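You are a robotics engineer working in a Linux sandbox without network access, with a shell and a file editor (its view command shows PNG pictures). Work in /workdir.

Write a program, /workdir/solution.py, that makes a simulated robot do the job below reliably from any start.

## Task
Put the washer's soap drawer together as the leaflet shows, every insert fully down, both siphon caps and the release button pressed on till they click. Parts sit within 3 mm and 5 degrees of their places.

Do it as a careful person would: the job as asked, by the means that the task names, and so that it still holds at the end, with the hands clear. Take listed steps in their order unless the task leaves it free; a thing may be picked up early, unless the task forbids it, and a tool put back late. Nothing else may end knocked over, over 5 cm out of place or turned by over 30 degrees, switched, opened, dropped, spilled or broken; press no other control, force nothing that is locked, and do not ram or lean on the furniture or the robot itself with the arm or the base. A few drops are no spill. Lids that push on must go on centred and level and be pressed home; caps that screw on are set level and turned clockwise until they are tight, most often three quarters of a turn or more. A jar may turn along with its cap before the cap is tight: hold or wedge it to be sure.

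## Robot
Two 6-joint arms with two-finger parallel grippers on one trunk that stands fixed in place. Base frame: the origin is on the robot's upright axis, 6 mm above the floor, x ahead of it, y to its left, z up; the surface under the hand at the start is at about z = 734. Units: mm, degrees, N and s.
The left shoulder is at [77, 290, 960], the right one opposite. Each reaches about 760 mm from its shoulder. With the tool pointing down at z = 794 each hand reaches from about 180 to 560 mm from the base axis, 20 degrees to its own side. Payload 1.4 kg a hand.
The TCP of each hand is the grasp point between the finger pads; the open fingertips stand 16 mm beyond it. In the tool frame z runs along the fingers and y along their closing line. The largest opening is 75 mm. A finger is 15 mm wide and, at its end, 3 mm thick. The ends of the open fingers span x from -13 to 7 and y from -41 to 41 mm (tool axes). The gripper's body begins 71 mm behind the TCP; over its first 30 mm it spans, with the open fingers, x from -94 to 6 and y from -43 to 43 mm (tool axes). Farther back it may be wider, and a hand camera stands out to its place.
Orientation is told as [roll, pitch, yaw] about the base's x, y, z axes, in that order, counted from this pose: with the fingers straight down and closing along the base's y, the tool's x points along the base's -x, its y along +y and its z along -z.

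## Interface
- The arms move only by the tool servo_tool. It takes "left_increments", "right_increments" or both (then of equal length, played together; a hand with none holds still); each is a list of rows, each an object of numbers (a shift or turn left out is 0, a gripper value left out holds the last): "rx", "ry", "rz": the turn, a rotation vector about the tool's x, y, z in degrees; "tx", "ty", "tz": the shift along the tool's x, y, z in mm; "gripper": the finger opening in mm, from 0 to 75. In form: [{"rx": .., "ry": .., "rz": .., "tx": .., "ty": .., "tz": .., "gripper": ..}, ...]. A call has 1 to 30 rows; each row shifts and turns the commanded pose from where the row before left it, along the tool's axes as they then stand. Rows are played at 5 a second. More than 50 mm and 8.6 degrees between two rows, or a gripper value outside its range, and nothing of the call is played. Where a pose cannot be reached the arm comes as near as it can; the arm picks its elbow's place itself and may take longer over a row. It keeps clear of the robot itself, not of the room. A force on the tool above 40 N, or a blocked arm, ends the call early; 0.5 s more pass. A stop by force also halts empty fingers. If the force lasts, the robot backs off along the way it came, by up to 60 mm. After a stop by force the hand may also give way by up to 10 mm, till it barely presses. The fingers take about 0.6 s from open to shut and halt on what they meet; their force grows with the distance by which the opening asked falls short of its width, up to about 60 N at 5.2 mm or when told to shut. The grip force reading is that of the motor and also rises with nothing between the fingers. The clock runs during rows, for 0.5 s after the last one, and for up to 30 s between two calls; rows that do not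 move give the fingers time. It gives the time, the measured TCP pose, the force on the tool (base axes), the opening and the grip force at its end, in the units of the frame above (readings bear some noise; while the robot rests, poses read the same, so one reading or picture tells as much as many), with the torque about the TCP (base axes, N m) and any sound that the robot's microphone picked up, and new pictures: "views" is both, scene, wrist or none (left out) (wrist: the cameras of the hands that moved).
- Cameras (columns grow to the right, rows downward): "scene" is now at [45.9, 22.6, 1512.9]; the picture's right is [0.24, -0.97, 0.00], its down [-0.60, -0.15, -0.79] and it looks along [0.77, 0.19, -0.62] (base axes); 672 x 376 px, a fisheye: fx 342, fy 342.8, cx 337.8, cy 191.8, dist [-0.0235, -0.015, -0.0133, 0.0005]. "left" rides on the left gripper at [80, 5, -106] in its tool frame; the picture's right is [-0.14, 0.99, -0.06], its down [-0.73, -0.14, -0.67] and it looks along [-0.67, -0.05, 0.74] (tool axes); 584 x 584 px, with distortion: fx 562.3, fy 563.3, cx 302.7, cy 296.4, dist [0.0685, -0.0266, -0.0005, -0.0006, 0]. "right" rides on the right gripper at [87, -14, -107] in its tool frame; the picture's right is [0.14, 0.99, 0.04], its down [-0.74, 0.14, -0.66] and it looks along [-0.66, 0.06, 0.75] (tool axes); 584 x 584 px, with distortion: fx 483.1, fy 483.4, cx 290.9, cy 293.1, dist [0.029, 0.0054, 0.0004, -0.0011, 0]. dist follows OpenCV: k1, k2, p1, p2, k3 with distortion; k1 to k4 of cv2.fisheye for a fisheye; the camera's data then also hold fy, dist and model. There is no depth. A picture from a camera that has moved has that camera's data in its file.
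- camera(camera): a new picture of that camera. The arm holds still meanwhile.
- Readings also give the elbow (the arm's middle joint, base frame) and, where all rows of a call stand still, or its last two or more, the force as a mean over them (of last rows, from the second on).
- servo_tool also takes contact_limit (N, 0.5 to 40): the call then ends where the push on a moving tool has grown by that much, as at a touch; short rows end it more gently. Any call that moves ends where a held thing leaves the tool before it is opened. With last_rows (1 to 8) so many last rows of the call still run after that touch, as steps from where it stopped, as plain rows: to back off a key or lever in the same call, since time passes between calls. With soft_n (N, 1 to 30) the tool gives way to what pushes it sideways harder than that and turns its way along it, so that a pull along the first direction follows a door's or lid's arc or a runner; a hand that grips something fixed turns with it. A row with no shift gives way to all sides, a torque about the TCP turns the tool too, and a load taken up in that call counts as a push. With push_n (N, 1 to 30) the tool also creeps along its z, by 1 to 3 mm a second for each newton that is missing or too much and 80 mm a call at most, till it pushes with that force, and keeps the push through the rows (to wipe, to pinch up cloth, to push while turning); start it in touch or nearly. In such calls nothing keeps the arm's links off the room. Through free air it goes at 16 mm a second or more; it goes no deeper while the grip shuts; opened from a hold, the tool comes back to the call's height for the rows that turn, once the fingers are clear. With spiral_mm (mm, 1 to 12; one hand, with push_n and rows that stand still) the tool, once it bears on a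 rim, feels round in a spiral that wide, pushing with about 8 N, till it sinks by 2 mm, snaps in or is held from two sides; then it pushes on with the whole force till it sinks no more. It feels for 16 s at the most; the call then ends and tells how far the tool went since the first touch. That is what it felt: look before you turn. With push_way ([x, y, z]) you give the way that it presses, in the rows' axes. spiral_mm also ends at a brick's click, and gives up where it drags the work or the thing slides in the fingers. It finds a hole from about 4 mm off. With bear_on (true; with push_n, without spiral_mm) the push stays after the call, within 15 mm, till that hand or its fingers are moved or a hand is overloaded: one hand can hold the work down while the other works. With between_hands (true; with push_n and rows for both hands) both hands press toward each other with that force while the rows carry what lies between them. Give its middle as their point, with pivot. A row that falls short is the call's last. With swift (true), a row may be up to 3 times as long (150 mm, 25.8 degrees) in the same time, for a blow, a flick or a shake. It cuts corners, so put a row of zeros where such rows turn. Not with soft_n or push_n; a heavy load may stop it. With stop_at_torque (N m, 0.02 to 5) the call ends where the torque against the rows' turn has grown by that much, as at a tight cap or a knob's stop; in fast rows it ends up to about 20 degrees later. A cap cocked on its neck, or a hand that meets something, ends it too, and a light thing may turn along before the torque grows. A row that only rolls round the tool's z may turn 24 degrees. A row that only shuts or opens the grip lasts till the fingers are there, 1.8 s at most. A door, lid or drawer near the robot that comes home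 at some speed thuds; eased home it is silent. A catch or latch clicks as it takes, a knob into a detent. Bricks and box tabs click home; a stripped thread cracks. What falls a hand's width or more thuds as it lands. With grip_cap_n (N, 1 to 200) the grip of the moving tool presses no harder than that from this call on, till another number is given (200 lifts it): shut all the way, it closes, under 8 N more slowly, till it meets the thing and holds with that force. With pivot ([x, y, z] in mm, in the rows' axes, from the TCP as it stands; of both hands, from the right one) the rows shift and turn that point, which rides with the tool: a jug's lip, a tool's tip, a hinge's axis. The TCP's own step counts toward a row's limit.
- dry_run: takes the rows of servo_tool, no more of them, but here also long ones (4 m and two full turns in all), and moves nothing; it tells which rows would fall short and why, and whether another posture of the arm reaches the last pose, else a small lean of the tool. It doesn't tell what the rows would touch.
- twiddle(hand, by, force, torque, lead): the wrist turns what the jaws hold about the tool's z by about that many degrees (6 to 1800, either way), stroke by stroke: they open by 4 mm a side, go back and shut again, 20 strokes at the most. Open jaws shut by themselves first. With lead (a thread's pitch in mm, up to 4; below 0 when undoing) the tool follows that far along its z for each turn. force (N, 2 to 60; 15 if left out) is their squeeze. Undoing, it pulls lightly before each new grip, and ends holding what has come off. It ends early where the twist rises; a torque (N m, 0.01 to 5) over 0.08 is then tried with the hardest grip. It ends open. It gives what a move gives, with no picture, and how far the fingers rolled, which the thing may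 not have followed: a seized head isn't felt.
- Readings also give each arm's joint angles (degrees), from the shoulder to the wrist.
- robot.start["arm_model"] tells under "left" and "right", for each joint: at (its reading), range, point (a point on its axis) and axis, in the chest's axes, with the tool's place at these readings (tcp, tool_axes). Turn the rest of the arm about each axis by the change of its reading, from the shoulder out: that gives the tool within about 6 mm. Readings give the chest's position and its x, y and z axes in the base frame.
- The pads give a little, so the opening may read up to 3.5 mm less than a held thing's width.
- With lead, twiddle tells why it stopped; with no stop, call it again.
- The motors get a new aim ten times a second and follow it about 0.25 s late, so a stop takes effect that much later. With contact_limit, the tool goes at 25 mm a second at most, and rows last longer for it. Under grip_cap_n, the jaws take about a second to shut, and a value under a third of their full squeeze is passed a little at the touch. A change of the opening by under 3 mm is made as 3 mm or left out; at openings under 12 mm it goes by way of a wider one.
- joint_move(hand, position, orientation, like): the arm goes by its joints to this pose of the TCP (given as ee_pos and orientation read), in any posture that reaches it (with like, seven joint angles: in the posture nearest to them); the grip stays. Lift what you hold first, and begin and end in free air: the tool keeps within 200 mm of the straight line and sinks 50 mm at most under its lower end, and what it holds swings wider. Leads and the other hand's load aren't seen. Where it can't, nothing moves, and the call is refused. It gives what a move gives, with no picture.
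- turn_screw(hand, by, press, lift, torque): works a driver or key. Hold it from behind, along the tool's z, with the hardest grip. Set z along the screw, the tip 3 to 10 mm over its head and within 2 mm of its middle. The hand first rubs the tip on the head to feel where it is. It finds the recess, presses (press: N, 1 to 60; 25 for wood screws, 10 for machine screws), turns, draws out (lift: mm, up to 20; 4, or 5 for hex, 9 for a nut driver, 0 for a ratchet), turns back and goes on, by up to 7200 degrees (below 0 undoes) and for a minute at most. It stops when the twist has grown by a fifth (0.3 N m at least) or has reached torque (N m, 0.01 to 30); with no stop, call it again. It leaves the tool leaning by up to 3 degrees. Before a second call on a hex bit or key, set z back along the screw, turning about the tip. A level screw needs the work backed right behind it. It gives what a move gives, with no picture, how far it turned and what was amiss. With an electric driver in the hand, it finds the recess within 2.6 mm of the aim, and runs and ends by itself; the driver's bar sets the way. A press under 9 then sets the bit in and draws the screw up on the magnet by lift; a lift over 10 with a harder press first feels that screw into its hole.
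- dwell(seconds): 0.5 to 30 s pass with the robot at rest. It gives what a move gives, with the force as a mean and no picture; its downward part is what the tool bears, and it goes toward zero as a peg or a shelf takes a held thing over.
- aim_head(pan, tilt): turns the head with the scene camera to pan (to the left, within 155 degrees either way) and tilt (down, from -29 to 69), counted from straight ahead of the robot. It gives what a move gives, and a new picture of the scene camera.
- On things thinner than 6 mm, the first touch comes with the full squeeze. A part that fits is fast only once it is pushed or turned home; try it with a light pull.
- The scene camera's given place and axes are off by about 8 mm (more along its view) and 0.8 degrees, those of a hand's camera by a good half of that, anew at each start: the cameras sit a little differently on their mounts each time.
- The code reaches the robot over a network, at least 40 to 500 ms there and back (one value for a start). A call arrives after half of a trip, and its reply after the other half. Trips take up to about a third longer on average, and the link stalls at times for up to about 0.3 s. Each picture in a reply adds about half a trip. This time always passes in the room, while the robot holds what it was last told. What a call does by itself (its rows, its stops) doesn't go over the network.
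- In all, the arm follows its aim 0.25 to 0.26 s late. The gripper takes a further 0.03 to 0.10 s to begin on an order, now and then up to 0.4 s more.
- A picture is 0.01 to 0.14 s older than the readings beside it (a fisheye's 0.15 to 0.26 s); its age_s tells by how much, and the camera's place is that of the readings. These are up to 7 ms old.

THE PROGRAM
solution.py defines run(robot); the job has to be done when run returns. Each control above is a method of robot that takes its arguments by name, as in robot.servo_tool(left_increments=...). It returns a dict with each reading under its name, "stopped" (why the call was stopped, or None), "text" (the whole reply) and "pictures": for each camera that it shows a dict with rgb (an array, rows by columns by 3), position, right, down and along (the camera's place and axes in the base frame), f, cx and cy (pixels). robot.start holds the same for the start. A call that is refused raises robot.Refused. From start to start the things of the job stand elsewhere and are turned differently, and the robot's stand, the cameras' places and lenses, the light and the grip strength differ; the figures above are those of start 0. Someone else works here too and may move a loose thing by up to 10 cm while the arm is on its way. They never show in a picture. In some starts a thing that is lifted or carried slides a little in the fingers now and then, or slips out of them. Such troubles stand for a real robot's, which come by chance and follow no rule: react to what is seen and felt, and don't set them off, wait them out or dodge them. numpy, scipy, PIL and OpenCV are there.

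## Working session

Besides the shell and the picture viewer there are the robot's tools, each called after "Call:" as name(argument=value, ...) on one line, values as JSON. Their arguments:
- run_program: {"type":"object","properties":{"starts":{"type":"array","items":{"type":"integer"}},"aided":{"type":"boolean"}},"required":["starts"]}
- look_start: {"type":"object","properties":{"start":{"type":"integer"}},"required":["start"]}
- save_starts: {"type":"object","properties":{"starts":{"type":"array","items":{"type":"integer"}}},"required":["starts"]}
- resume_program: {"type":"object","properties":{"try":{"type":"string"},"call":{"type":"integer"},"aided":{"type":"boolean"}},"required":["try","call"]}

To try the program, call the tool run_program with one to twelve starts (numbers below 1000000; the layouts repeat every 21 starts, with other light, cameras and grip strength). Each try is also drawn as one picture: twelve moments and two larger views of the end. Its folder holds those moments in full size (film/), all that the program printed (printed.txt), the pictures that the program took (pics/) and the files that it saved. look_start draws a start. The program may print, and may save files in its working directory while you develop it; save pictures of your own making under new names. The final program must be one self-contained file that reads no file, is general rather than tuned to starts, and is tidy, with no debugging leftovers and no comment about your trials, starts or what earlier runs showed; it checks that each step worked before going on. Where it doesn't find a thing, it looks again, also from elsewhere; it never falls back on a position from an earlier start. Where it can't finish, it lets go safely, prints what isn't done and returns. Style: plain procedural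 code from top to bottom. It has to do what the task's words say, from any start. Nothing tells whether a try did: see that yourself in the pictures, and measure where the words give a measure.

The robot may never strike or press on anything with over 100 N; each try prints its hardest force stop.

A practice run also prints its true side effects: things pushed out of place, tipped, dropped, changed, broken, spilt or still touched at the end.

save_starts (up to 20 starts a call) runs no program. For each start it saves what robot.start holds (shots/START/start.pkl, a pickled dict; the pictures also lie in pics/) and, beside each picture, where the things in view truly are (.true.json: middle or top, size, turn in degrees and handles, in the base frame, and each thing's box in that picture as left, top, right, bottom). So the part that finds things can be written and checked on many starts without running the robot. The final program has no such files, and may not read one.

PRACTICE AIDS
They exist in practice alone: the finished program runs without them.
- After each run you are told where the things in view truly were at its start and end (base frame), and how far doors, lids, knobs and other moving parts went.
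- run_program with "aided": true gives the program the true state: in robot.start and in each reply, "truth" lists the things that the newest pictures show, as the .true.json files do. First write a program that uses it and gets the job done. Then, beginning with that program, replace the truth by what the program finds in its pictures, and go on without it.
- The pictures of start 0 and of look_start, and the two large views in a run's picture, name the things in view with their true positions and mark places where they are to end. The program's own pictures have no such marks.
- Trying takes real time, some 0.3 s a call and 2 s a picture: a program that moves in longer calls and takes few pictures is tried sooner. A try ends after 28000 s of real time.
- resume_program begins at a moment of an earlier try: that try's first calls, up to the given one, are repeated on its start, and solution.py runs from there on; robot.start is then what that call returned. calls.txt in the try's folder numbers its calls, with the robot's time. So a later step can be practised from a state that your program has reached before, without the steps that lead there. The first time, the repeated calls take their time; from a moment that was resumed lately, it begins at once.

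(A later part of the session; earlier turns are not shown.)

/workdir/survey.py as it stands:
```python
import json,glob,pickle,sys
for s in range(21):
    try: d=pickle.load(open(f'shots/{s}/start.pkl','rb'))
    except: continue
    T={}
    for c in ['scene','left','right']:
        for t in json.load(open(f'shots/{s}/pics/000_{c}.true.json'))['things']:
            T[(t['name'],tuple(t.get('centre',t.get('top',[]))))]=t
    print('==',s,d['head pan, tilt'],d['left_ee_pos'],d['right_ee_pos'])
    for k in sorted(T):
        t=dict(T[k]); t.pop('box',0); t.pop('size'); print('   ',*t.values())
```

```bash
cd /workdir; sed -i "s/for s in range(21)/for s in map(int,sys.argv[1:])/" survey.py; python3 survey.py 20 21 42 22| sed 's/\.0//g'; python3 -c "
import pickle,numpy as np
from scipy.spatial.transform import Rotation as R
np.set_printoptions(precision=2,suppress=True,linewidth=200)
for s in range(12):
    d=pickle.load(open(f'shots/{s}/start.pkl','rb'))
    for h in ['left','right']:
        Rt=R.from_euler('xyz',d[h+'_orientation'],degrees=True).as_matrix()@np.diag([-1,1,-1.])
        p=d['pictures'][h]
        print(s,h,Rt.T@(p['position']-d[h+'_ee_pos']),Rt.T@p['right'],Rt.T@p['along'],p['f'],p['rgb'].shape)
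    p=d['pictures']['scene'];print('   ',p['position'],p['f'],d['head pan, tilt'])
"; which gcc g++ cc; python3 -c "import mujoco" ; pip list 2>/dev/null
```

```text
== 20 [-2.5, 58.9] [287.3, 425.9, 1009.5] [335.4, -205.5, 968.8]
    blue grille [549, -414, 755] 105 0 [744, 767]
    blue siphon cap [615, -258, 752] 131 90 [744, 760]
    drawer work board [527, -85, 745] -88 0 [732, 758]
    front panel [563, 199, 777] -81 0 [744, 810]
    green liquid gate [560, 136, 775] 92 0 [744, 806]
    grey divider [468, 116, 775] 101 0 [744, 806]
    orange release button [395, -220, 739] 180 0 [732, 746]
    soap drawer [488, -98, 768] -88 0 [744, 792]
    yellow strainer [382, -417, 768] 126 14 [732, 805]
== 21 [15.9, 68.8] [262, 467, 974.9] [267.4, -462, 1002.6]
    blue grille [547, -324, 764] 18 0 [753, 776]
    blue siphon cap [489, 191, 761] 123 90 [753, 769]
    blue siphon cap [555, -238, 761] -161 90 [753, 769]
    front panel [520, 337, 786] 139 0 [753, 819]
    green liquid gate [420, 195, 784] -105 0 [753, 815]
    grey divider [515, 222, 784] -86 0 [753, 815]
    orange release button [466, -212, 760] -131 0 [753, 767]
    yellow strainer [394, -291, 784] 13 0 [753, 815]
== 42 [-21.6, 58.8] [262.6, 468.1, 981.6] [306, -132, 984.8]
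    blue grille [547, -324, 771] 18 0 [760, 783]
    blue siphon cap [489, 191, 768] 123 90 [760, 776]
    blue siphon cap [555, -238, 768] -161 90 [760, 776]
    drawer work board [489, 0, 761] -86 0 [748, 774]
    front panel [520, 337, 793] 139 0 [760, 826]
    green liquid gate [420, 195, 791] -105 0 [760, 822]
    grey divider [515, 223, 791] -86 0 [760, 822]
    orange release button [466, -212, 767] -131 0 [760, 774]
    soap drawer [450, -14, 784] -86 0 [760, 808]
    yellow strainer [394, -291, 791] 13 0 [760, 822]
== 22 [3.4, 41.3] [258.7, 472.7, 979.7] [270.4, -458.6, 979.3]
    blue grille [627, -194, 769] 32 0 [757, 780]
    blue siphon cap [558, -153, 765] 157 89 [754, 776]
    blue siphon cap [658, 280, 753] -6 89 [742, 764]
    front panel [444, 279, 790] -46 0 [757, 823]
    green liquid gate [558, 236, 788] 97 0 [757, 819]
    grey divider [454, 224, 788] 97 0 [757, 819]
    orange release button [518, -164, 764] 38 0 [757, 771]
    yellow strainer [426, -277, 782] 109 12 [745, 819]
0 left [  79.17    5.45 -106.03] [-0.14  0.99 -0.06] [-0.67 -0.05  0.74] 562.3 (584, 584, 3)
0 right [  86.74  -13.83 -106.65] [0.14 0.99 0.04] [-0.66  0.06  0.75] 483.1 (584, 584, 3)
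    [  45.9   22.6 1512.9] 342.0 [13.8, 38.0]
1 left [  84.49    9.39 -106.7 ] [-0.05  1.    0.02] [-0.63 -0.04  0.77] 468.3 (584, 584, 3)
1 right [  81.19   -5.72 -100.94] [ 0.04  1.   -0.07] [-0.58  0.08  0.81] 535.1 (584, 584, 3)
    [  13.3   -6.5 1470.4] 325.3 [-6.3, 68.8]
2 left [  78.47    8.5  -102.11] [-0.03  1.    0.03] [-0.54 -0.04  0.84] 582.2 (584, 584, 3)
2 right [  86.16   -1.69 -106.28] [ 0.03  1.   -0.06] [-0.57  0.07  0.82] 535.9 (584, 584, 3)
    [  36.4   27.3 1498.6] 324.0 [18.3, 47.0]
3 left [  81.46   13.37 -106.71] [-0.19  0.98 -0.04] [-0.55 -0.07  0.83] 493.4 (584, 584, 3)
3 right [ 80.6   -8.83 -97.88] [0.1  0.99 0.08] [-0.55 -0.01  0.84] 569.5 (584, 584, 3)
    [  11.4   16.4 1470.4] 346.5 [15.9, 68.8]
4 left [  84.64    4.63 -104.36] [-0.  1.  0.] [-0.57 -0.    0.82] 525.7 (584, 584, 3)
4 right [  83.44  -10.76 -103.47] [-0.01  1.    0.  ] [-0.6  -0.01  0.8 ] 541.6 (584, 584, 3)
    [  18.4  -23.1 1477.3] 338.5 [-19.7, 62.6]
5 left [  82.84    7.16 -107.06] [-0.06  1.    0.04] [-0.66 -0.07  0.75] 479.1 (584, 584, 3)
5 right [  82.96   -1.6  -104.1 ] [0.14 0.99 0.01] [-0.66  0.08  0.74] 540.4 (584, 584, 3)
    [  30.     1.1 1484.7] 323.4 [0.9, 56.7]
6 left [  77.99    6.51 -104.29] [-0.07  0.99  0.09] [-0.62 -0.12  0.77] 450.4 (584, 584, 3)
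6 right [  78.82  -13.67 -103.86] [0.04 1.   0.04] [-0.67 -0.    0.74] 516.9 (584, 584, 3)
    [  41.4   13.8 1501.2] 332.9 [9.0, 45.3]
7 left [  87.15    2.56 -105.95] [-0.03  1.    0.09] [-0.64 -0.09  0.76] 456.1 (584, 584, 3)
7 right [  84.72  -10.59 -105.05] [0.16 0.99 0.01] [-0.64  0.1   0.76] 550.0 (584, 584, 3)
    [   3.2  -33.8 1470.4] 324.2 [-34.4, 68.8]
8 left [  82.4     8.83 -107.46] [-0.15  0.98 -0.1 ] [-0.56 -0.    0.83] 535.3 (584, 584, 3)
8 right [  74.75   -8.74 -101.8 ] [ 0.09  0.99 -0.05] [-0.67  0.1   0.74] 515.4 (584, 584, 3)
    [  22.9    5.5 1478. ] 348.5 [4.6, 62.1]
9 left [  83.86    4.7  -103.09] [-0.03  1.    0.05] [-0.63 -0.06  0.77] 512.7 (584, 584, 3)
9 right [  79.83   -9.96 -105.61] [0.11 0.99 0.  ] [-0.61  0.06  0.79] 582.0 (584, 584, 3)
    [  12.1   13.6 1470.4] 327.8 [13.1, 68.8]
10 left [  81.3     2.25 -101.93] [-0.12  0.99 -0.05] [-0.56 -0.02  0.83] 475.6 (584, 584, 3)
10 right [  81.49  -12.48 -102.45] [-0.02  1.   -0.02] [-0.66  0.    0.75] 541.8 (584, 584, 3)
    [  44.1  -24.2 1510.2] 324.7 [-15.0, 39.6]
11 left [  75.6     7.32 -103.61] [-0.05  1.    0.05] [-0.59 -0.07  0.81] 543.0 (584, 584, 3)
11 right [  83.85   -2.74 -105.68] [0.19 0.98 0.03] [-0.56  0.08  0.83] 438.9 (584, 584, 3)
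    [  41.5  -16.1 1487.4] 319.0 [-10.4, 50.1]which: no gcc in (/usr/local/sbin:/usr/local/bin:/usr/sbin:/usr/bin:/sbin:/bin)
which: no g++ in (/usr/local/sbin:/usr/local/bin:/usr/sbin:/usr/bin:/sbin:/bin)
which: no cc in (/usr/local/sbin:/usr/local/bin:/usr/sbin:/usr/bin:/sbin:/bin)
```

```bash
mkdir -p /workdir/dev; cd /workdir; cat > dev/lib.py <<'E'
import numpy as np, cv2, pickle, json, glob
from scipy.spatial.transform import Rotation as Rot
np.set_printoptions(precision=2,suppress=True,linewidth=200)
def KK(p): return np.array([[p['f'],0,p['cx']],[0,p.get('fy',p['f']),p['cy']],[0,0,1.]])
def axes(p): return np.array([p['right'],p['down'],p['along']],float).T
def rays(p,uv):
    uv=np.array(uv,float).reshape(-1,1,2)
    if p['model']=='fisheye': n=cv2.fisheye.undistortPoints(uv,KK(p),np.array(p['dist'],float))
    else: n=cv2.undistortPoints(uv,KK(p),np.array(p['dist'],float))
    d=np.c_[n.reshape(-1,2),np.ones(len(uv))]@axes(p).T
    return d/np.linalg.norm(d,axis=1)[:,None]
def onz(p,uv,z):
    d=rays(p,uv);o=np.array(p['position']);return o+d*((z-o[2])/d[:,2])[:,None]
def proj(p,X):
    c=(np.array(X,float).reshape(-1,3)-p['position'])@axes(p)
    f=cv2.fisheye.projectPoints if p['model']=='fisheye' else cv2.projectPoints
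    return f(c.reshape(-1,1,3),np.zeros(3),np.zeros(3),KK(p),np.array(p['dist'],float))[0].reshape(-1,2)
E
python3 -c "
import sys;sys.path.insert(0,'dev')
from lib import *
p=pickle.load(open('shots/0/start.pkl','rb'))['pictures']['scene']
print(onz(p,[(367,286),(519,287)],734))
for z in (950,1000,1050):print(onz(p,[(373,177),(521,184)],z))
"; python3 -m pip list 2>/dev/null; python3 --version; python3 -c "import matplotlib"
```

```text
[[ 619.52   79.62  734.  ]
 [ 692.1  -384.2   734.  ]]
[[ 836.82  114.16  950.  ]
 [ 920.28 -346.59  950.  ]]
[[ 766.56  106.03 1000.  ]
 [ 842.61 -313.8  1000.  ]]
[[ 696.31   97.9  1050.  ]
 [ 764.94 -281.01 1050.  ]]
Python 3.13.15Traceback (most recent call last):
  File "<string>", line 1, in <module>
    import matplotlib
ModuleNotFoundError: No module named 'matplotlib'
```

```bash
cd /workdir; cat > solution.py <<'E'
import numpy as np, pickle
def run(robot):
    log=[]
    def show(r):
        print(r['text']); print('--'); log.append(r)
    show(robot.joint_move(hand='left',position=[270,450,1000],orientation=[0,0,0]))
    show(robot.aim_head(pan=-8,tilt=52))
    for p,o in [([480,-130,1000],[0,-50,0]),([570,-30,1020],[0,-50,0]),([570,-230,1020],[0,-50,0]),([540,-230,920],[0,-50,0]),([540,-30,920],[0,-50,0]),([520,-30,860],[0,-45,0]),([540,-230,860],[0,-45,0])]:
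        try:
            show(robot.joint_move(hand='right',position=p,orientation=o))
            show(robot.camera(camera='right'))
        except robot.Refused as e: print('refused',e)
    pickle.dump(log,open('log.pkl','wb'))
E
```

```text
(no output)
```

Call:
run_program(starts=[0], aided=true)

```text
start 0: the program ran to its end; ended at 12 s after 16 calls; force stops 0; side effects: none; picture: runs/004_start0/film.png
truly, at the start (base frame, mm): grey divider middle [515.0, 223.0, 776.0], turned -86.0 degrees; green liquid gate middle [420.0, 195.0, 776.0], turned -105.0 degrees; yellow strainer middle [394.0, -291.0, 776.0], turned 13.0 degrees; blue grille middle [547.0, -324.0, 757.0], turned 18.0 degrees; front panel middle [520.0, 337.0, 778.0], turned 139.0 degrees; blue siphon cap middle [489.0, 191.0, 753.0], turned 123.0 degrees; blue siphon cap middle [555.0, -238.0, 753.0], turned -161.0 degrees; orange release button middle [466.0, -212.0, 752.0], turned -131.0 degrees; soap drawer middle [450.0, -14.0, 769.0], turned -86.0 degrees; drawer work board middle [489.0, 0.0, 746.0], turned -86.0 degrees
truly, at the end (base frame, mm): grey divider middle [515.0, 223.0, 776.0], turned -86.0 degrees; green liquid gate middle [420.0, 195.0, 776.0], turned -105.0 degrees; yellow strainer middle [394.0, -291.0, 776.0], turned 13.0 degrees; blue grille middle [547.0, -324.0, 757.0], turned 18.0 degrees; front panel middle [520.0, 337.0, 778.0], turned 139.0 degrees; blue siphon cap middle [489.0, 191.0, 753.0], turned 123.0 degrees; blue siphon cap middle [555.0, -238.0, 753.0], turned -161.0 degrees; soap drawer leaflet middle [753.0, -112.0, 866.0], turned -81.0 degrees; drawer work board middle [489.0, 0.0, 746.0], turned -86.0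 degrees; soap drawer middle [450.0, -14.0, 769.0], turned -86.0 degrees
, 0.5, -0.7]
right_torque: [0.0, 0.07, -0.04]
right_finger_gap: 75.0
right_finger_force: 0.0
right_joint angles: [10.2, 19.4, 0.0, 109.6, 6.2, 98.4, 7.1]
right_elbow: [165.9, -281.0, 1209.1]
chest position: [0.1, -0.0, 960.0]
chest axes: [[1.0, 0.0, 0.0], [0.0, 1.0, 0.0], [0.0, 0.0, 1.0]]
head pan, tilt: [-8.0, 52.1]
--
taken
--
time_s: 9.7
left_ee_pos: [271.2, 452.2, 998.6]
left_orientation: [0.1, 0.6, 0.6]
left_ft_force: [3.2, -0.2, 2.0]
left_torque: [0.09, 0.06, 0.07]
left_finger_gap: 75.0
left_finger_force: 0.0
left_joint angles: [-30.6, 6.0, 0.0, 94.1, 80.3, 90.4, -30.1]
left_elbow: [101.1, 323.9, 1223.0]
right_ee_pos: [533.3, -10.9, 927.8]
right_orientation: [2.6, -50.8, 2.6]
right_ft_force: [-5.4, -1.6, -0.6]
right_torque: [0.01, -0.07, 0.04]
right_finger_gap: 75.0
right_finger_force: 0.1
right_joint angles: [36.6, 33.7, 0.0, 84.3, 15.4, 113.4, 22.7]
right_elbow: [194.1, -201.1, 1179.9]
chest position: [0.1, -0.0, 960.0]
chest axes: [[1.0, 0.0001, 0.0], [-0.0001, 1.0, 0.0], [0.0, 0.0, 1.0]]
head pan, tilt: [-8.0, 52.1]
--
taken
--
time_s: 10.7
left_ee_pos: [271.5, 452.0, 998.6]
left_orientation: [0.1, 0.6, 0.5]
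left_ft_force: [2.4, 0.5, 1.1]
left_torque: [0.05, 0.02, -0.01]
left_finger_gap: 75.0
left_finger_force: 0.1
left_joint angles: [-30.6, 6.0, 0.0, 94.1, 80.3, 90.4, -30.1]
left_elbow: [101.1, 323.9, 1223.0]
right_ee_pos: [519.9, -34.7, 866.1]
right_orientation: [-1.8, -45.0, 1.5]
right_ft_force: [0.0, 0.3, 0.0]
right_torque: [-0.09, -0.04, 0.03]
right_finger_gap: 75.0
right_finger_force: 0.0
right_joint angles: [35.7, 37.5, 0.0, 88.8, 14.9, 115.1, 26.1]
right_elbow: [207.1, -193.9, 1169.0]
chest position: [0.2, -0.0, 960.0]
chest axes: [[1.0, 0.0, -0.0001], [0.0, 1.0, 0.0], [0.0001, 0.0, 1.0]]
head pan, tilt: [-8.0, 52.1]
--
taken
--
time_s: 11.9
left_ee_pos: [271.6, 451.8, 998.6]
left_orientation: [0.1, 0.6, 0.5]
left_ft_force: [2.7, 1.8, 0.6]
left_torque: [-0.01, 0.04, 0.02]
left_finger_gap: 75.0
left_finger_force: 0.0
left_joint angles: [-30.5, 6.0, 0.0, 94.1, 80.3, 90.4, -30.1]
left_elbow: [101.1, 323.9, 1223.0]
right_ee_pos: [537.8, -245.2, 850.6]
right_orientation: [-1.2, -43.0, -3.3]
right_ft_force: [4.1, -0.2, -0.8]
right_torque: [0.01, 0.09, -0.05]
right_finger_gap: 75.0
right_finger_force: 0.0
right_joint angles: [9.0, 27.3, 0.0, 109.6, 1.0, 99.5, 9.1]
right_elbow: [199.2, -278.1, 1194.9]
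chest position: [0.1, -0.0, 960.0]
chest axes: [[1.0, -0.0001, 0.0], [0.0001, 1.0, 0.0], [0.0, 0.0, 1.0]]
head pan, tilt: [-8.0, 52.1]
--
taken
--
```

```bash
cd /workdir; ls -R runs/004_start0; cat runs/004_start0/calls.txt; python3 -c "
import pickle,cv2,numpy as np,glob
L=pickle.load(open(glob.glob('runs/004_start0/**/log.pkl',recursive=True)[0],'rb'))
print(L[3].keys()); print(L[3].get('truth')); print(L[1]['truth'])
ims=[r['pictures']['right']['rgb'][::-1,::-1,::-1] for r in L if 'right' in r.get('pictures',{})]
ims=[cv2.convertScaleAbs(i,alpha=1.5) for i in ims]
cv2.imwrite('/tmp/m.png',np.vstack([np.hstack(ims[:3]),np.hstack(ims[3:6])]))
for k,i in enumerate(ims): cv2.imwrite(f'/tmp/l{k}.png',cv2.resize(i,None,fx=2.5,fy=2.5,interpolation=cv2.INTER_CUBIC))
"
```

```text
runs/004_start0:
calls.txt
film
film.png
log.pkl
pics
printed.txt
solution.py

runs/004_start0/film:
00_0s.png
01_0s.png
02_3s.png
03_3s.png
04_3s.png
05_3s.png
06_8s.png
07_8s.png
08_8s.png
09_8s.png
10_12s.png
11_12s.png

runs/004_start0/pics:
000_left.json
000_left.png
000_right.json
000_right.png
000_scene.json
000_scene.png
002_scene.json
002_scene.png
004_right.json
004_right.png
006_right.json
006_right.png
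008_right.json
008_right.png
011_right.json
011_right.png
013_right.json
013_right.png
015_right.json
015_right.png
017_right.json
017_right.png
1 1.5 s joint_move
2 2.8 s aim_head
3 4.3 s joint_move
4 4.4 s camera
5 5.9 s joint_move
6 6.0 s camera
7 7.2 s joint_move
8 7.3 s camera
9 8.4 s joint_move
10 8.5 s camera
11 9.7 s joint_move
12 9.7 s camera
13 10.7 s joint_move
14 10.8 s camera
15 11.9 s joint_move
16 12.0 s camera
dict_keys(['stopped', 'text', 'taken', 'truth', 'pictures'])
[{'name': 'grey divider', 'centre': [515.0, 223.0, 776.0], 'size': [3.0, 54.0, 62.0], 'yaw': -86.0, 'tilt': 0, 'foot_top_z': [745.0, 807.0]}, {'name': 'green liquid gate', 'centre': [420.0, 195.0, 776.0], 'size': [3.0, 54.0, 62.0], 'yaw': -105.0, 'tilt': 0, 'foot_top_z': [745.0, 807.0]}, {'name': 'yellow strainer', 'centre': [394.0, -291.0, 776.0], 'size': [44.0, 54.0, 62.0], 'yaw': 13.0, 'tilt': 0, 'foot_top_z': [745.0, 807.0]}, {'name': 'blue grille', 'centre': [547.0, -324.0, 757.0], 'size': [101.0, 54.0, 23.0], 'yaw': 18.0, 'tilt': 0, 'foot_top_z': [745.0, 768.0]}, {'name': 'front panel', 'centre': [520.0, 337.0, 778.0], 'size': [21.0, 150.0, 66.0], 'yaw': 139.0, 'tilt': 0, 'foot_top_z': [745.0, 811.0]}, {'name': 'blue siphon cap', 'centre': [489.0, 191.0, 753.0], 'size': [16.0, 16.0, 28.0], 'yaw': 123.0, 'tilt': 90, 'foot_top_z': [745.0, 761.0]}, {'name': 'soap drawer', 'centre': [450.0, -14.0, 769.0], 'size': [257.0, 120.0, 48.0], 'yaw': -86.0, 'tilt': 0, 'foot_top_z': [745.0, 793.0]}, {'name': 'drawer work board', 'centre': [489.0, 0.0, 746.0], 'size': [700.0, 240.0, 26.0], 'yaw': -86.0, 'tilt': 0, 'foot_top_z': [733.0, 759.0]}, {'name': 'soap drawer leaflet', 'centre': [753.0, -112.0, 866.0], 'size': [420.0, 193.0, 265.0], 'yaw': -81.0, 'tilt': 0, 'foot_top_z': [733.0, 999.0]}]
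[{'name': 'grey divider', 'centre': [515.0, 223.0, 776.0], 'size': [3.0, 54.0, 62.0], 'yaw': -86.0, 'tilt': 0, 'foot_top_z': [745.0, 807.0]}, {'name': 'green liquid gate', 'centre': [420.0, 195.0, 776.0], 'size': [3.0, 54.0, 62.0], 'yaw': -105.0, 'tilt': 0, 'foot_top_z': [745.0, 807.0]}, {'name': 'yellow strainer', 'centre': [394.0, -291.0, 776.0], 'size': [44.0, 54.0, 62.0], 'yaw': 13.0, 'tilt': 0, 'foot_top_z': [745.0, 807.0]}, {'name': 'blue grille', 'centre': [547.0, -324.0, 757.0], 'size': [101.0, 54.0, 23.0], 'yaw': 18.0, 'tilt': 0, 'foot_top_z': [745.0, 768.0]}, {'name': 'front panel', 'centre': [520.0, 337.0, 778.0], 'size': [21.0, 150.0, 66.0], 'yaw': 139.0, 'tilt': 0, 'foot_top_z': [745.0, 811.0]}, {'name': 'blue siphon cap', 'centre': [489.0, 191.0, 753.0], 'size': [16.0, 16.0, 28.0], 'yaw': 123.0, 'tilt': 90, 'foot_top_z': [745.0, 761.0]}, {'name': 'orange release button', 'centre': [466.0, -212.0, 752.0], 'size': [20.0, 20.0, 14.0], 'yaw': -131.0, 'tilt': 0, 'foot_top_z': [745.0, 759.0]}]
```

View /tmp/m.png

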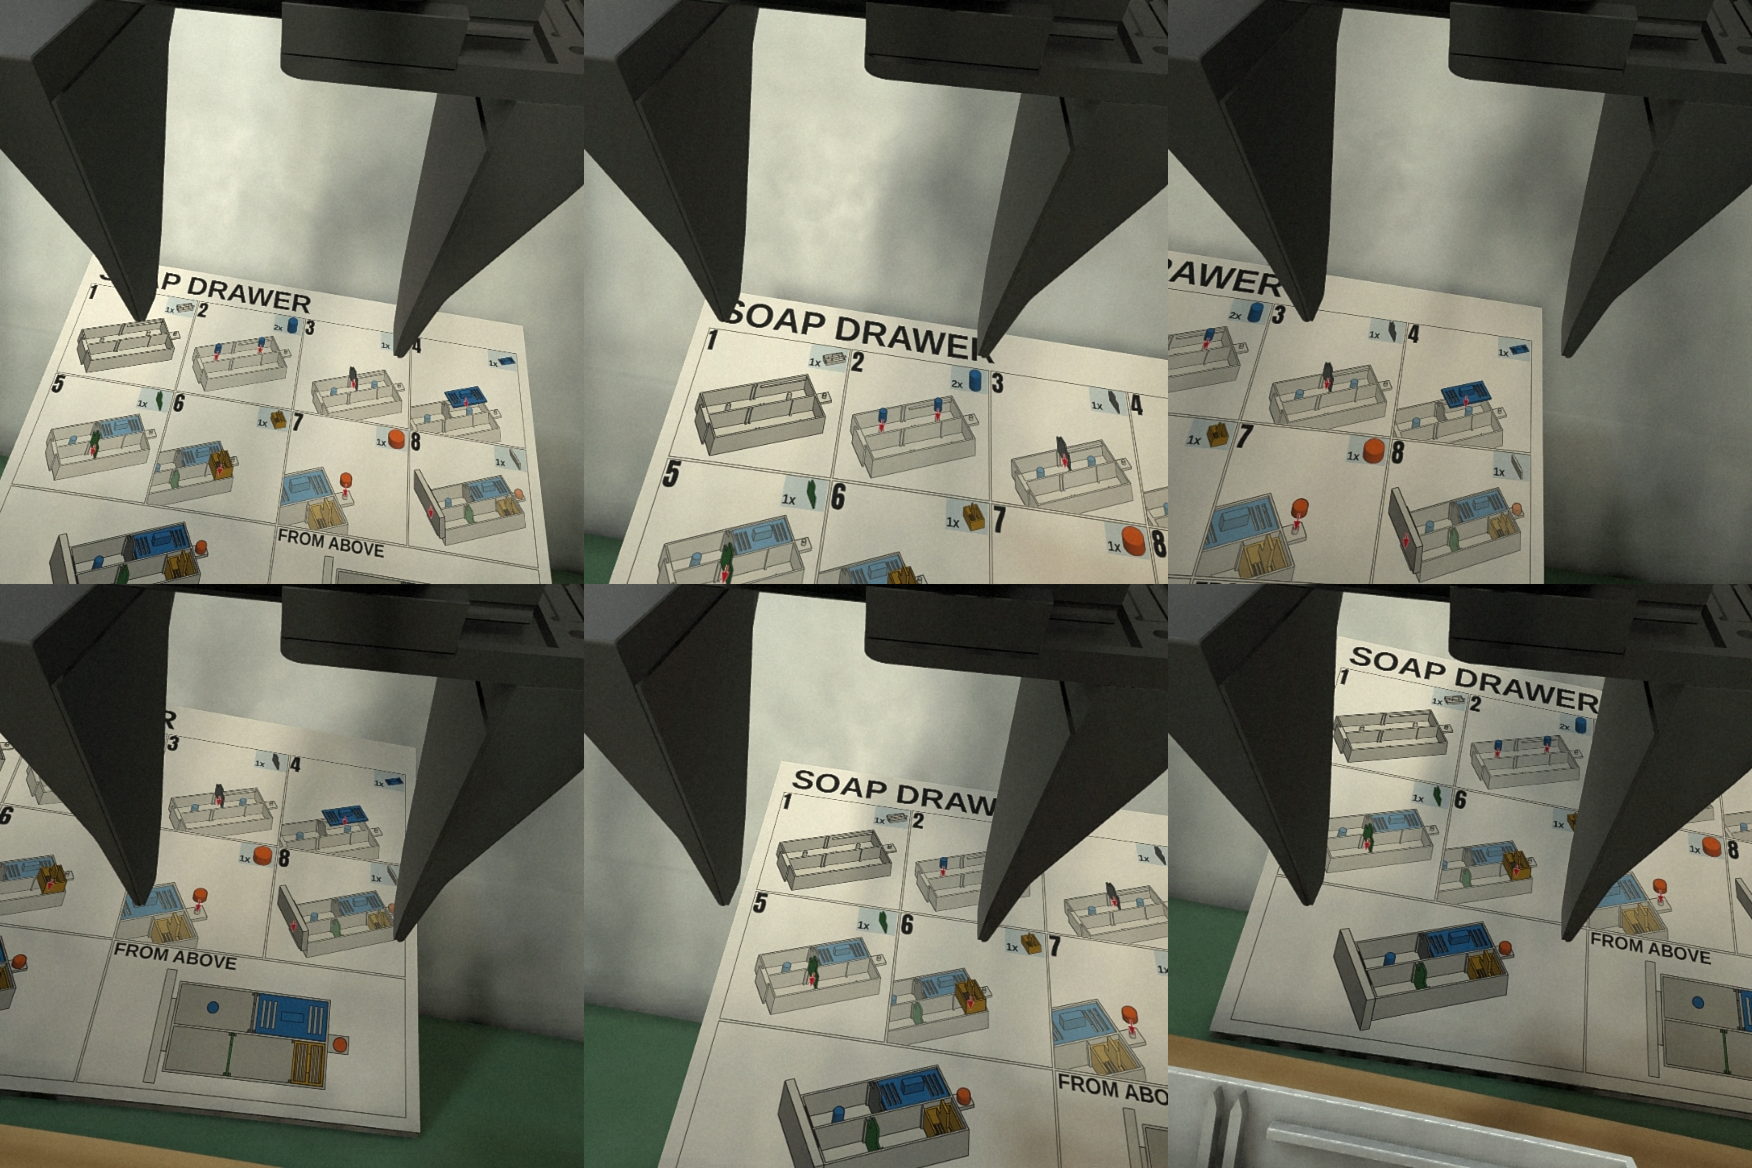

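View /tmp/l6.png

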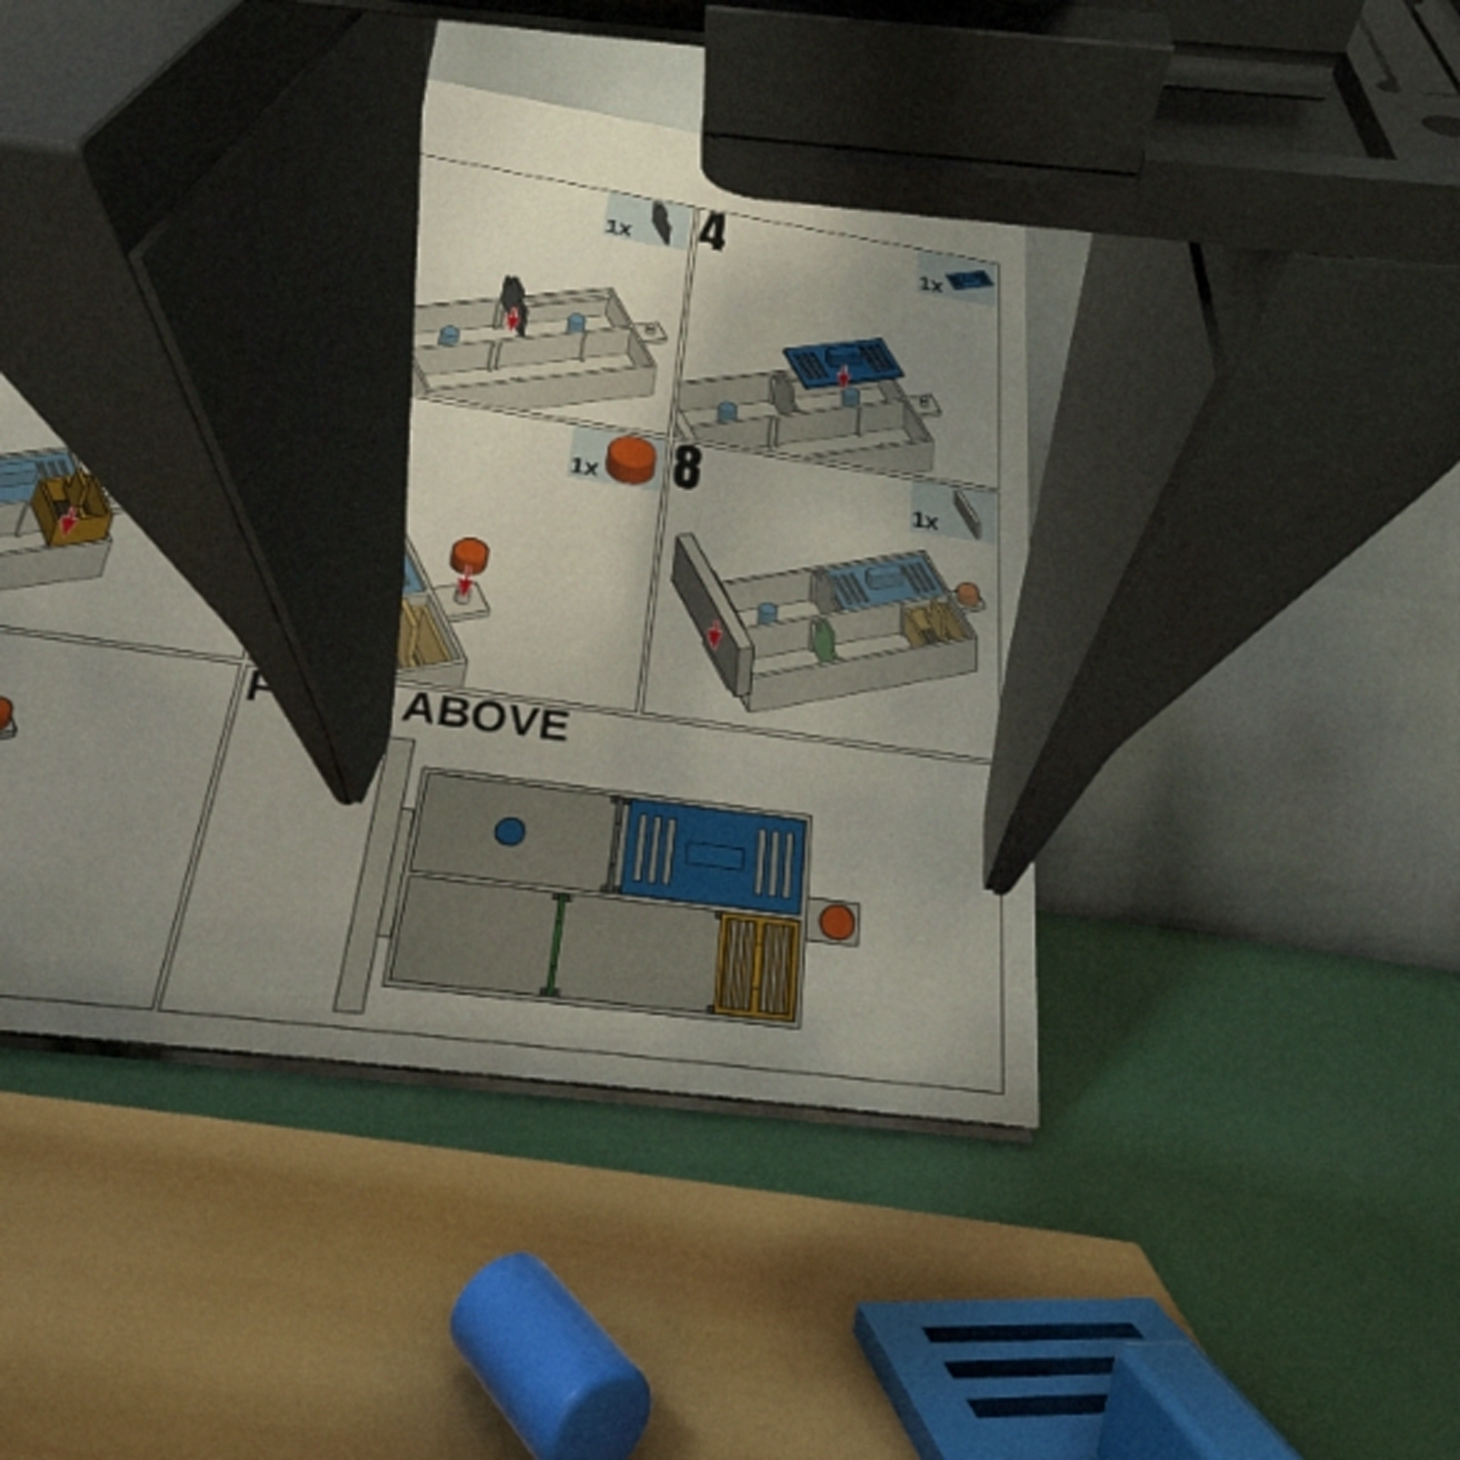

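View /workdir/runs/004_start0/film.png

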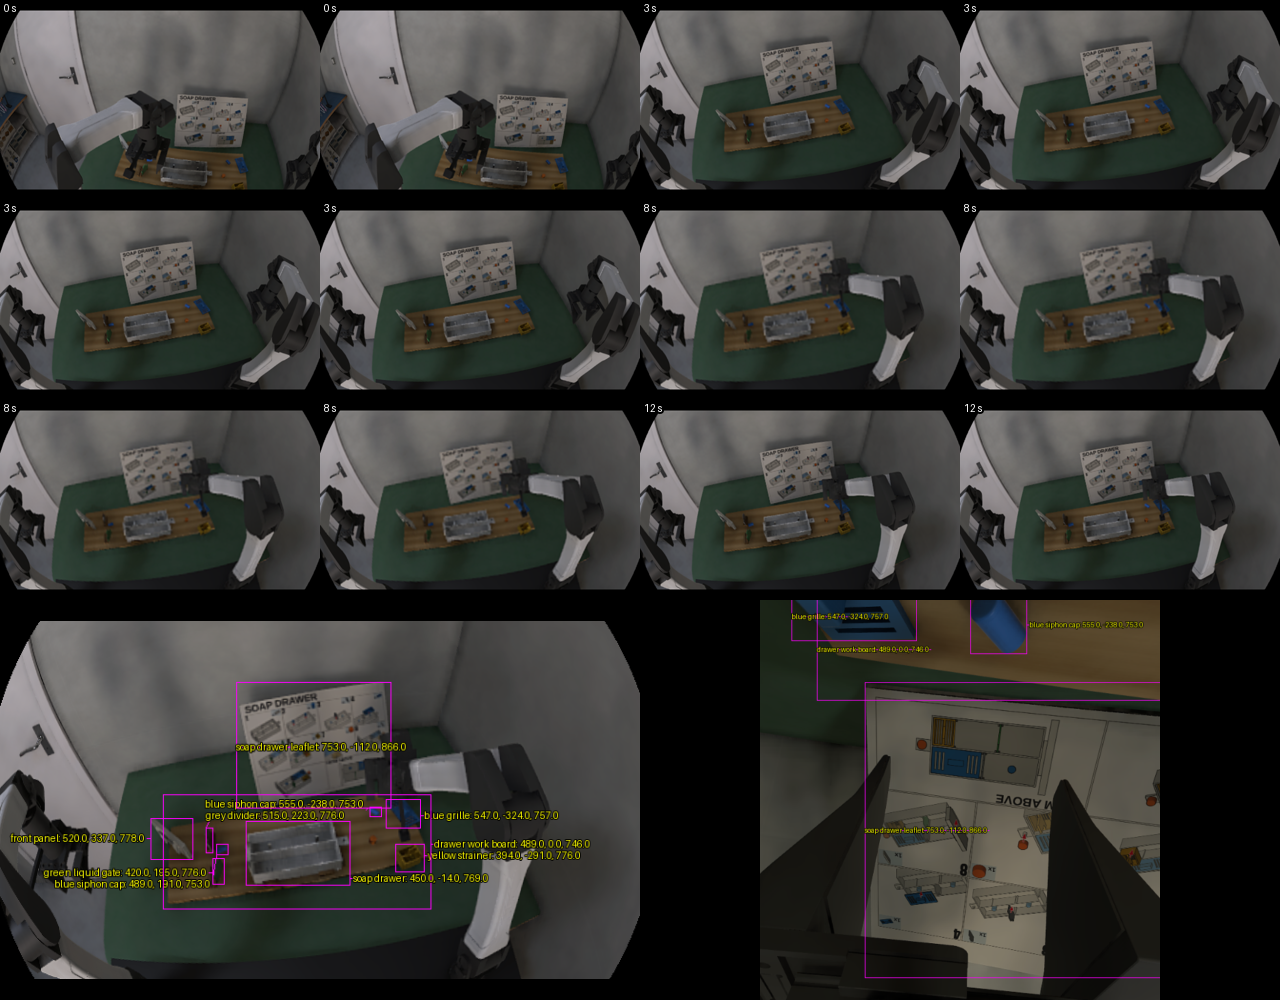

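```bash
cd /workdir; cat > dev/k0.py <<'E'
import sys;sys.path.insert(0,'dev')
from lib import *
def zero(m):
    # joint points and axes at the reference posture
    q0=np.array([0,0,0,90,90,90,0.]);dq=np.radians(q0-np.array(m['at']))
    R=np.eye(3);t=np.zeros(3);P=[];A=[]
    for p,a,d in zip(np.array(m['point']),np.array(m['axis']),dq):
        P.append(R@p+t);A.append(R@a)
        r=Rot.from_rotvec(a*d).as_matrix(); t=t+R@(p-r@p);R=R@r
    return np.array(P),np.array(A),R@m['tcp']+t,R@np.array(m['tool_axes']).T
for s in (0,1,5):
  d=pickle.load(open(f'shots/{s}/start.pkl','rb'))
  for h in ('left','right'):
    P,A,t,R=zero(d['arm_model'][h]);print(h,np.c_[P,A],t,R.ravel()) if s<1 else print(P[-1],t)
d=pickle.load(open(f'shots/0/start.pkl','rb'))
def fk(m,q):
    dq=np.radians(np.array(q)-np.array(m['at']));R=np.eye(3);t=np.zeros(3)
    for p,a,d in zip(np.array(m['point']),np.array(m['axis']),dq):
        r=Rot.from_rotvec(a*d).as_matrix(); t=t+R@(p-r@p);R=R@r
    return R@m['tcp']+t+[0,0,960],Rot.from_matrix(R@np.array(m['tool_axes']).T@np.diag([-1,1,-1])).as_euler('xyz',degrees=True)
for r in pickle.load(open('runs/004_start0/log.pkl','rb')):
    if 'right_ee_pos' in r:
        p,o=fk(d['arm_model']['right'],r['right_joint angles']);print(p-r['right_ee_pos'],o-r['right_orientation'])
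E
python3 dev/k0.py; grep -n -B3 -A3 -i "refus" runs/004_start0/printed.txt
```

```text
left [[ 60.   300.   -40.9    0.     0.    -1.  ]
 [ 80.02 300.     0.     0.     1.     0.  ]
 [ 80.02 300.     0.     0.     0.     0.  ]
 [ 80.05 299.97 264.05   0.     1.    -0.  ]
 [325.01 300.01 324.01   0.     1.    -0.  ]
 [364.55 299.98 249.98   1.    -0.    -0.  ]
 [325.02 299.96 214.71   0.     0.     1.  ]] [280.96 300.01  83.69] [-1.  0. -0.  0.  1. -0.  0.  0. -1.]
right [[  60.   -300.    -40.9     0.      0.      1.  ]
 [  80.   -299.97   -0.     -0.      1.      0.  ]
 [  80.   -299.97   -0.      0.      0.      0.  ]
 [  80.   -299.97  263.97   -0.      1.     -0.  ]
 [ 325.   -300.03  324.02   -0.      1.      0.  ]
 [ 364.53 -299.96  249.96   -1.     -0.      0.  ]
 [ 325.02 -300.01  214.72   -0.     -0.     -1.  ]] [ 281.01 -300.02   83.69] [-1.  0. -0.  0.  1. -0.  0. -0. -1.]
[325.01 300.   214.75] [281.03 300.01  83.72]
[ 324.98 -299.98  214.72] [ 280.97 -300.01   83.69]
[325.02 299.99 214.69] [280.95 300.02  83.73]
[ 324.95 -299.99  214.66] [ 280.99 -300.07   83.67]
[-0.13  0.   -0.07] [ 0.03  0.11 -0.1 ]
[-0.03  0.2  -0.07] [ 0.03  0.11 -0.  ]
[0.24 0.06 0.71] [ 0.11 -0.06 -0.12]
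[ 0.01 -0.21 -0.56] [-0.07  0.07  0.04]
[ 0.17  0.21 -0.16] [-0.1   0.05  0.12]
[ 0.01  0.03 -0.03] [-0.09  0.    0.07]
[ 0.48 -0.1  -0.03] [-0.   -0.06 -0.13]
[0.47 0.23 0.47] [ 0.07 -0.08 -0.15]
[-0.04  0.02 -0.5 ] [ 0.03  0.06 -0.01]
```

```bash
cd /workdir; cat > solution.py <<'E'
import numpy as np, pickle
def run(robot):
    log=[]
    def show(tag,r):
        print(tag,r['time_s'],r['right_ee_pos'],r['right_orientation'],r['right_joint angles'],r['right_ft_force'],r['right_finger_gap'],r['stopped']); log.append((tag,r))
    def sv(rows,**k):
        r=robot.servo_tool(right_increments=rows,**k); show(str(rows[0])+'x%d'%len(rows)+str(k or ''),r); return r
    show('jm',robot.joint_move(hand='right',position=[450,-150,900],orientation=[0,0,0]))
    r=sv([{}]); print(r['text'])
    sv([{}]*5)
    for ax in ('ty','tx','tz'):
        for d in (1,)*6+(-1,)*8+(3,)*3+(-10,10):
            sv([{ax:d}])
    sv([{'ty':10}]*5); sv([{'ty':-10}]*5)
    show('dwell',robot.dwell(seconds=3))
    show('dwell',robot.dwell(seconds=10))
    print(robot.dry_run(right_increments=[{'tx':-300}]))
    pickle.dump(log,open('log.pkl','wb'))
E
```

```text
(no output)
```

Call:
run_program(starts=[0], aided=true)

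```text
start 0: the program ran to its end; ended at 67 s after 65 calls; force stops 0; side effects: none; picture: runs/005_start0/film.png
truly, at the start (base frame, mm): grey divider middle [515.0, 223.0, 776.0], turned -86.0 degrees; green liquid gate middle [420.0, 195.0, 776.0], turned -105.0 degrees; yellow strainer middle [394.0, -291.0, 776.0], turned 13.0 degrees; blue grille middle [547.0, -324.0, 757.0], turned 18.0 degrees; front panel middle [520.0, 337.0, 778.0], turned 139.0 degrees; blue siphon cap middle [489.0, 191.0, 753.0], turned 123.0 degrees; blue siphon cap middle [555.0, -238.0, 753.0], turned -161.0 degrees; orange release button middle [466.0, -212.0, 752.0], turned -131.0 degrees; soap drawer middle [450.0, -14.0, 769.0], turned -86.0 degrees; drawer work board middle [489.0, 0.0, 746.0], turned -86.0 degrees
truly, at the end (base frame, mm): grey divider middle [515.0, 223.0, 776.0], turned -86.0 degrees; green liquid gate middle [420.0, 195.0, 776.0], turned -105.0 degrees; yellow strainer middle [394.0, -291.0, 776.0], turned 13.0 degrees; blue grille middle [547.0, -324.0, 757.0], turned 18.0 degrees; front panel middle [520.0, 337.0, 778.0], turned 139.0 degrees; blue siphon cap middle [489.0, 191.0, 753.0], turned 123.0 degrees; blue siphon cap middle [555.0, -238.0, 753.0], turned -161.0 degrees; orange release button middle [466.0, -212.0, 752.0], turned -131.0 degrees; soap drawer middle [450.0, -14.0, 769.0], turned -86.0 degrees; drawer work board middle [489.0, 0.0, 746.0], turned -86.0 degrees; soap drawer leaflet middle [753.0, -112.0, 866.0], turned -81.0 degrees
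 10}x5 51.4 [442.9, -93.5, 898.6] [0.8, -0.8, 0.6] [25.7, 48.5, 0.0, 54.2, 76.2, 89.6, 25.1] [-6.0, -3.0, -1.8] 75.0 None
{'ty': -10}x5 53.0 [440.4, -141.0, 884.4] [-0.3, 1.6, -0.7] [20.3, 45.5, 0.0, 63.2, 72.9, 89.7, 21.1] [5.9, 3.4, 0.7] 75.0 None
dwell 56.6 [441.1, -141.1, 884.1] [-0.2, 1.4, -0.5] [20.3, 45.5, 0.0, 63.2, 72.7, 89.7, 20.8] [6.0, 3.0, 0.7] 75.0 None
dwell 67.2 [441.1, -141.1, 884.2] [-0.2, 1.4, -0.5] [20.3, 45.5, 0.0, 63.2, 72.7, 89.7, 20.8] [5.4, 2.8, 0.6] 75.0 None
{'stopped': None, 'text': 'right hand would fall short: row 1 (row 1: joint 4 at its end (1 is at the shoulder); short by 250.0 mm and 0.0 degrees; no clear posture reaches the last pose from here)', 'right hand would fall short': 'row 1 (row 1: joint 4 at its end (1 is at the shoulder); short by 250.0 mm and 0.0 degrees; no clear posture reaches the last pose from here)', 'truth': [{'name': 'grey divider', 'centre': [515.0, 223.0, 776.0], 'size': [3.0, 54.0, 62.0], 'yaw': -86.0, 'tilt': 0, 'foot_top_z': [745.0, 807.0]}, {'name': 'green liquid gate', 'centre': [420.0, 195.0, 776.0], 'size': [3.0, 54.0, 62.0], 'yaw': -105.0, 'tilt': 0, 'foot_top_z': [745.0, 807.0]}, {'name': 'yellow strainer', 'centre': [394.0, -291.0, 776.0], 'size': [44.0, 54.0, 62.0], 'yaw': 13.0, 'tilt': 0, 'foot_top_z': [745.0, 807.0]}, {'name': 'blue grille', 'centre': [547.0, -324.0, 757.0], 'size': [101.0, 54.0, 23.0], 'yaw': 18.0, 'tilt': 0, 'foot_top_z': [745.0, 768.0]}, {'name': 'front panel', 'centre': [520.0, 337.0, 778.0], 'size': [21.0, 150.0, 66.0], 'yaw': 139.0, 'tilt': 0, 'foot_top_z': [745.0, 811.0]}, {'name': 'blue siphon cap', 'centre': [489.0, 191.0, 753.0], 'size': [16.0, 16.0, 28.0], 'yaw': 123.0, 'tilt': 90, 'foot_top_z': [745.0, 761.0]}, {'name': 'blue siphon cap', 'centre': [555.0, -238.0, 753.0],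 'size': [16.0, 16.0, 28.0], 'yaw': -161.0, 'tilt': 90, 'foot_top_z': [745.0, 761.0]}, {'name': 'orange release button', 'centre': [466.0, -212.0, 752.0], 'size': [20.0, 20.0, 14.0], 'yaw': -131.0, 'tilt': 0, 'foot_top_z': [745.0, 759.0]}, {'name': 'soap drawer', 'centre': [450.0, -14.0, 769.0], 'size': [257.0, 120.0, 48.0], 'yaw': -86.0, 'tilt': 0, 'foot_top_z': [745.0, 793.0]}, {'name': 'drawer work board', 'centre': [489.0, 0.0, 746.0], 'size': [700.0, 240.0, 26.0], 'yaw': -86.0, 'tilt': 0, 'foot_top_z': [733.0, 759.0]}, {'name': 'soap drawer leaflet', 'centre': [753.0, -112.0, 866.0], 'size': [420.0, 193.0, 265.0], 'yaw': -81.0, 'tilt': 0, 'foot_top_z': [733.0, 999.0]}], 'pictures': {}}
```

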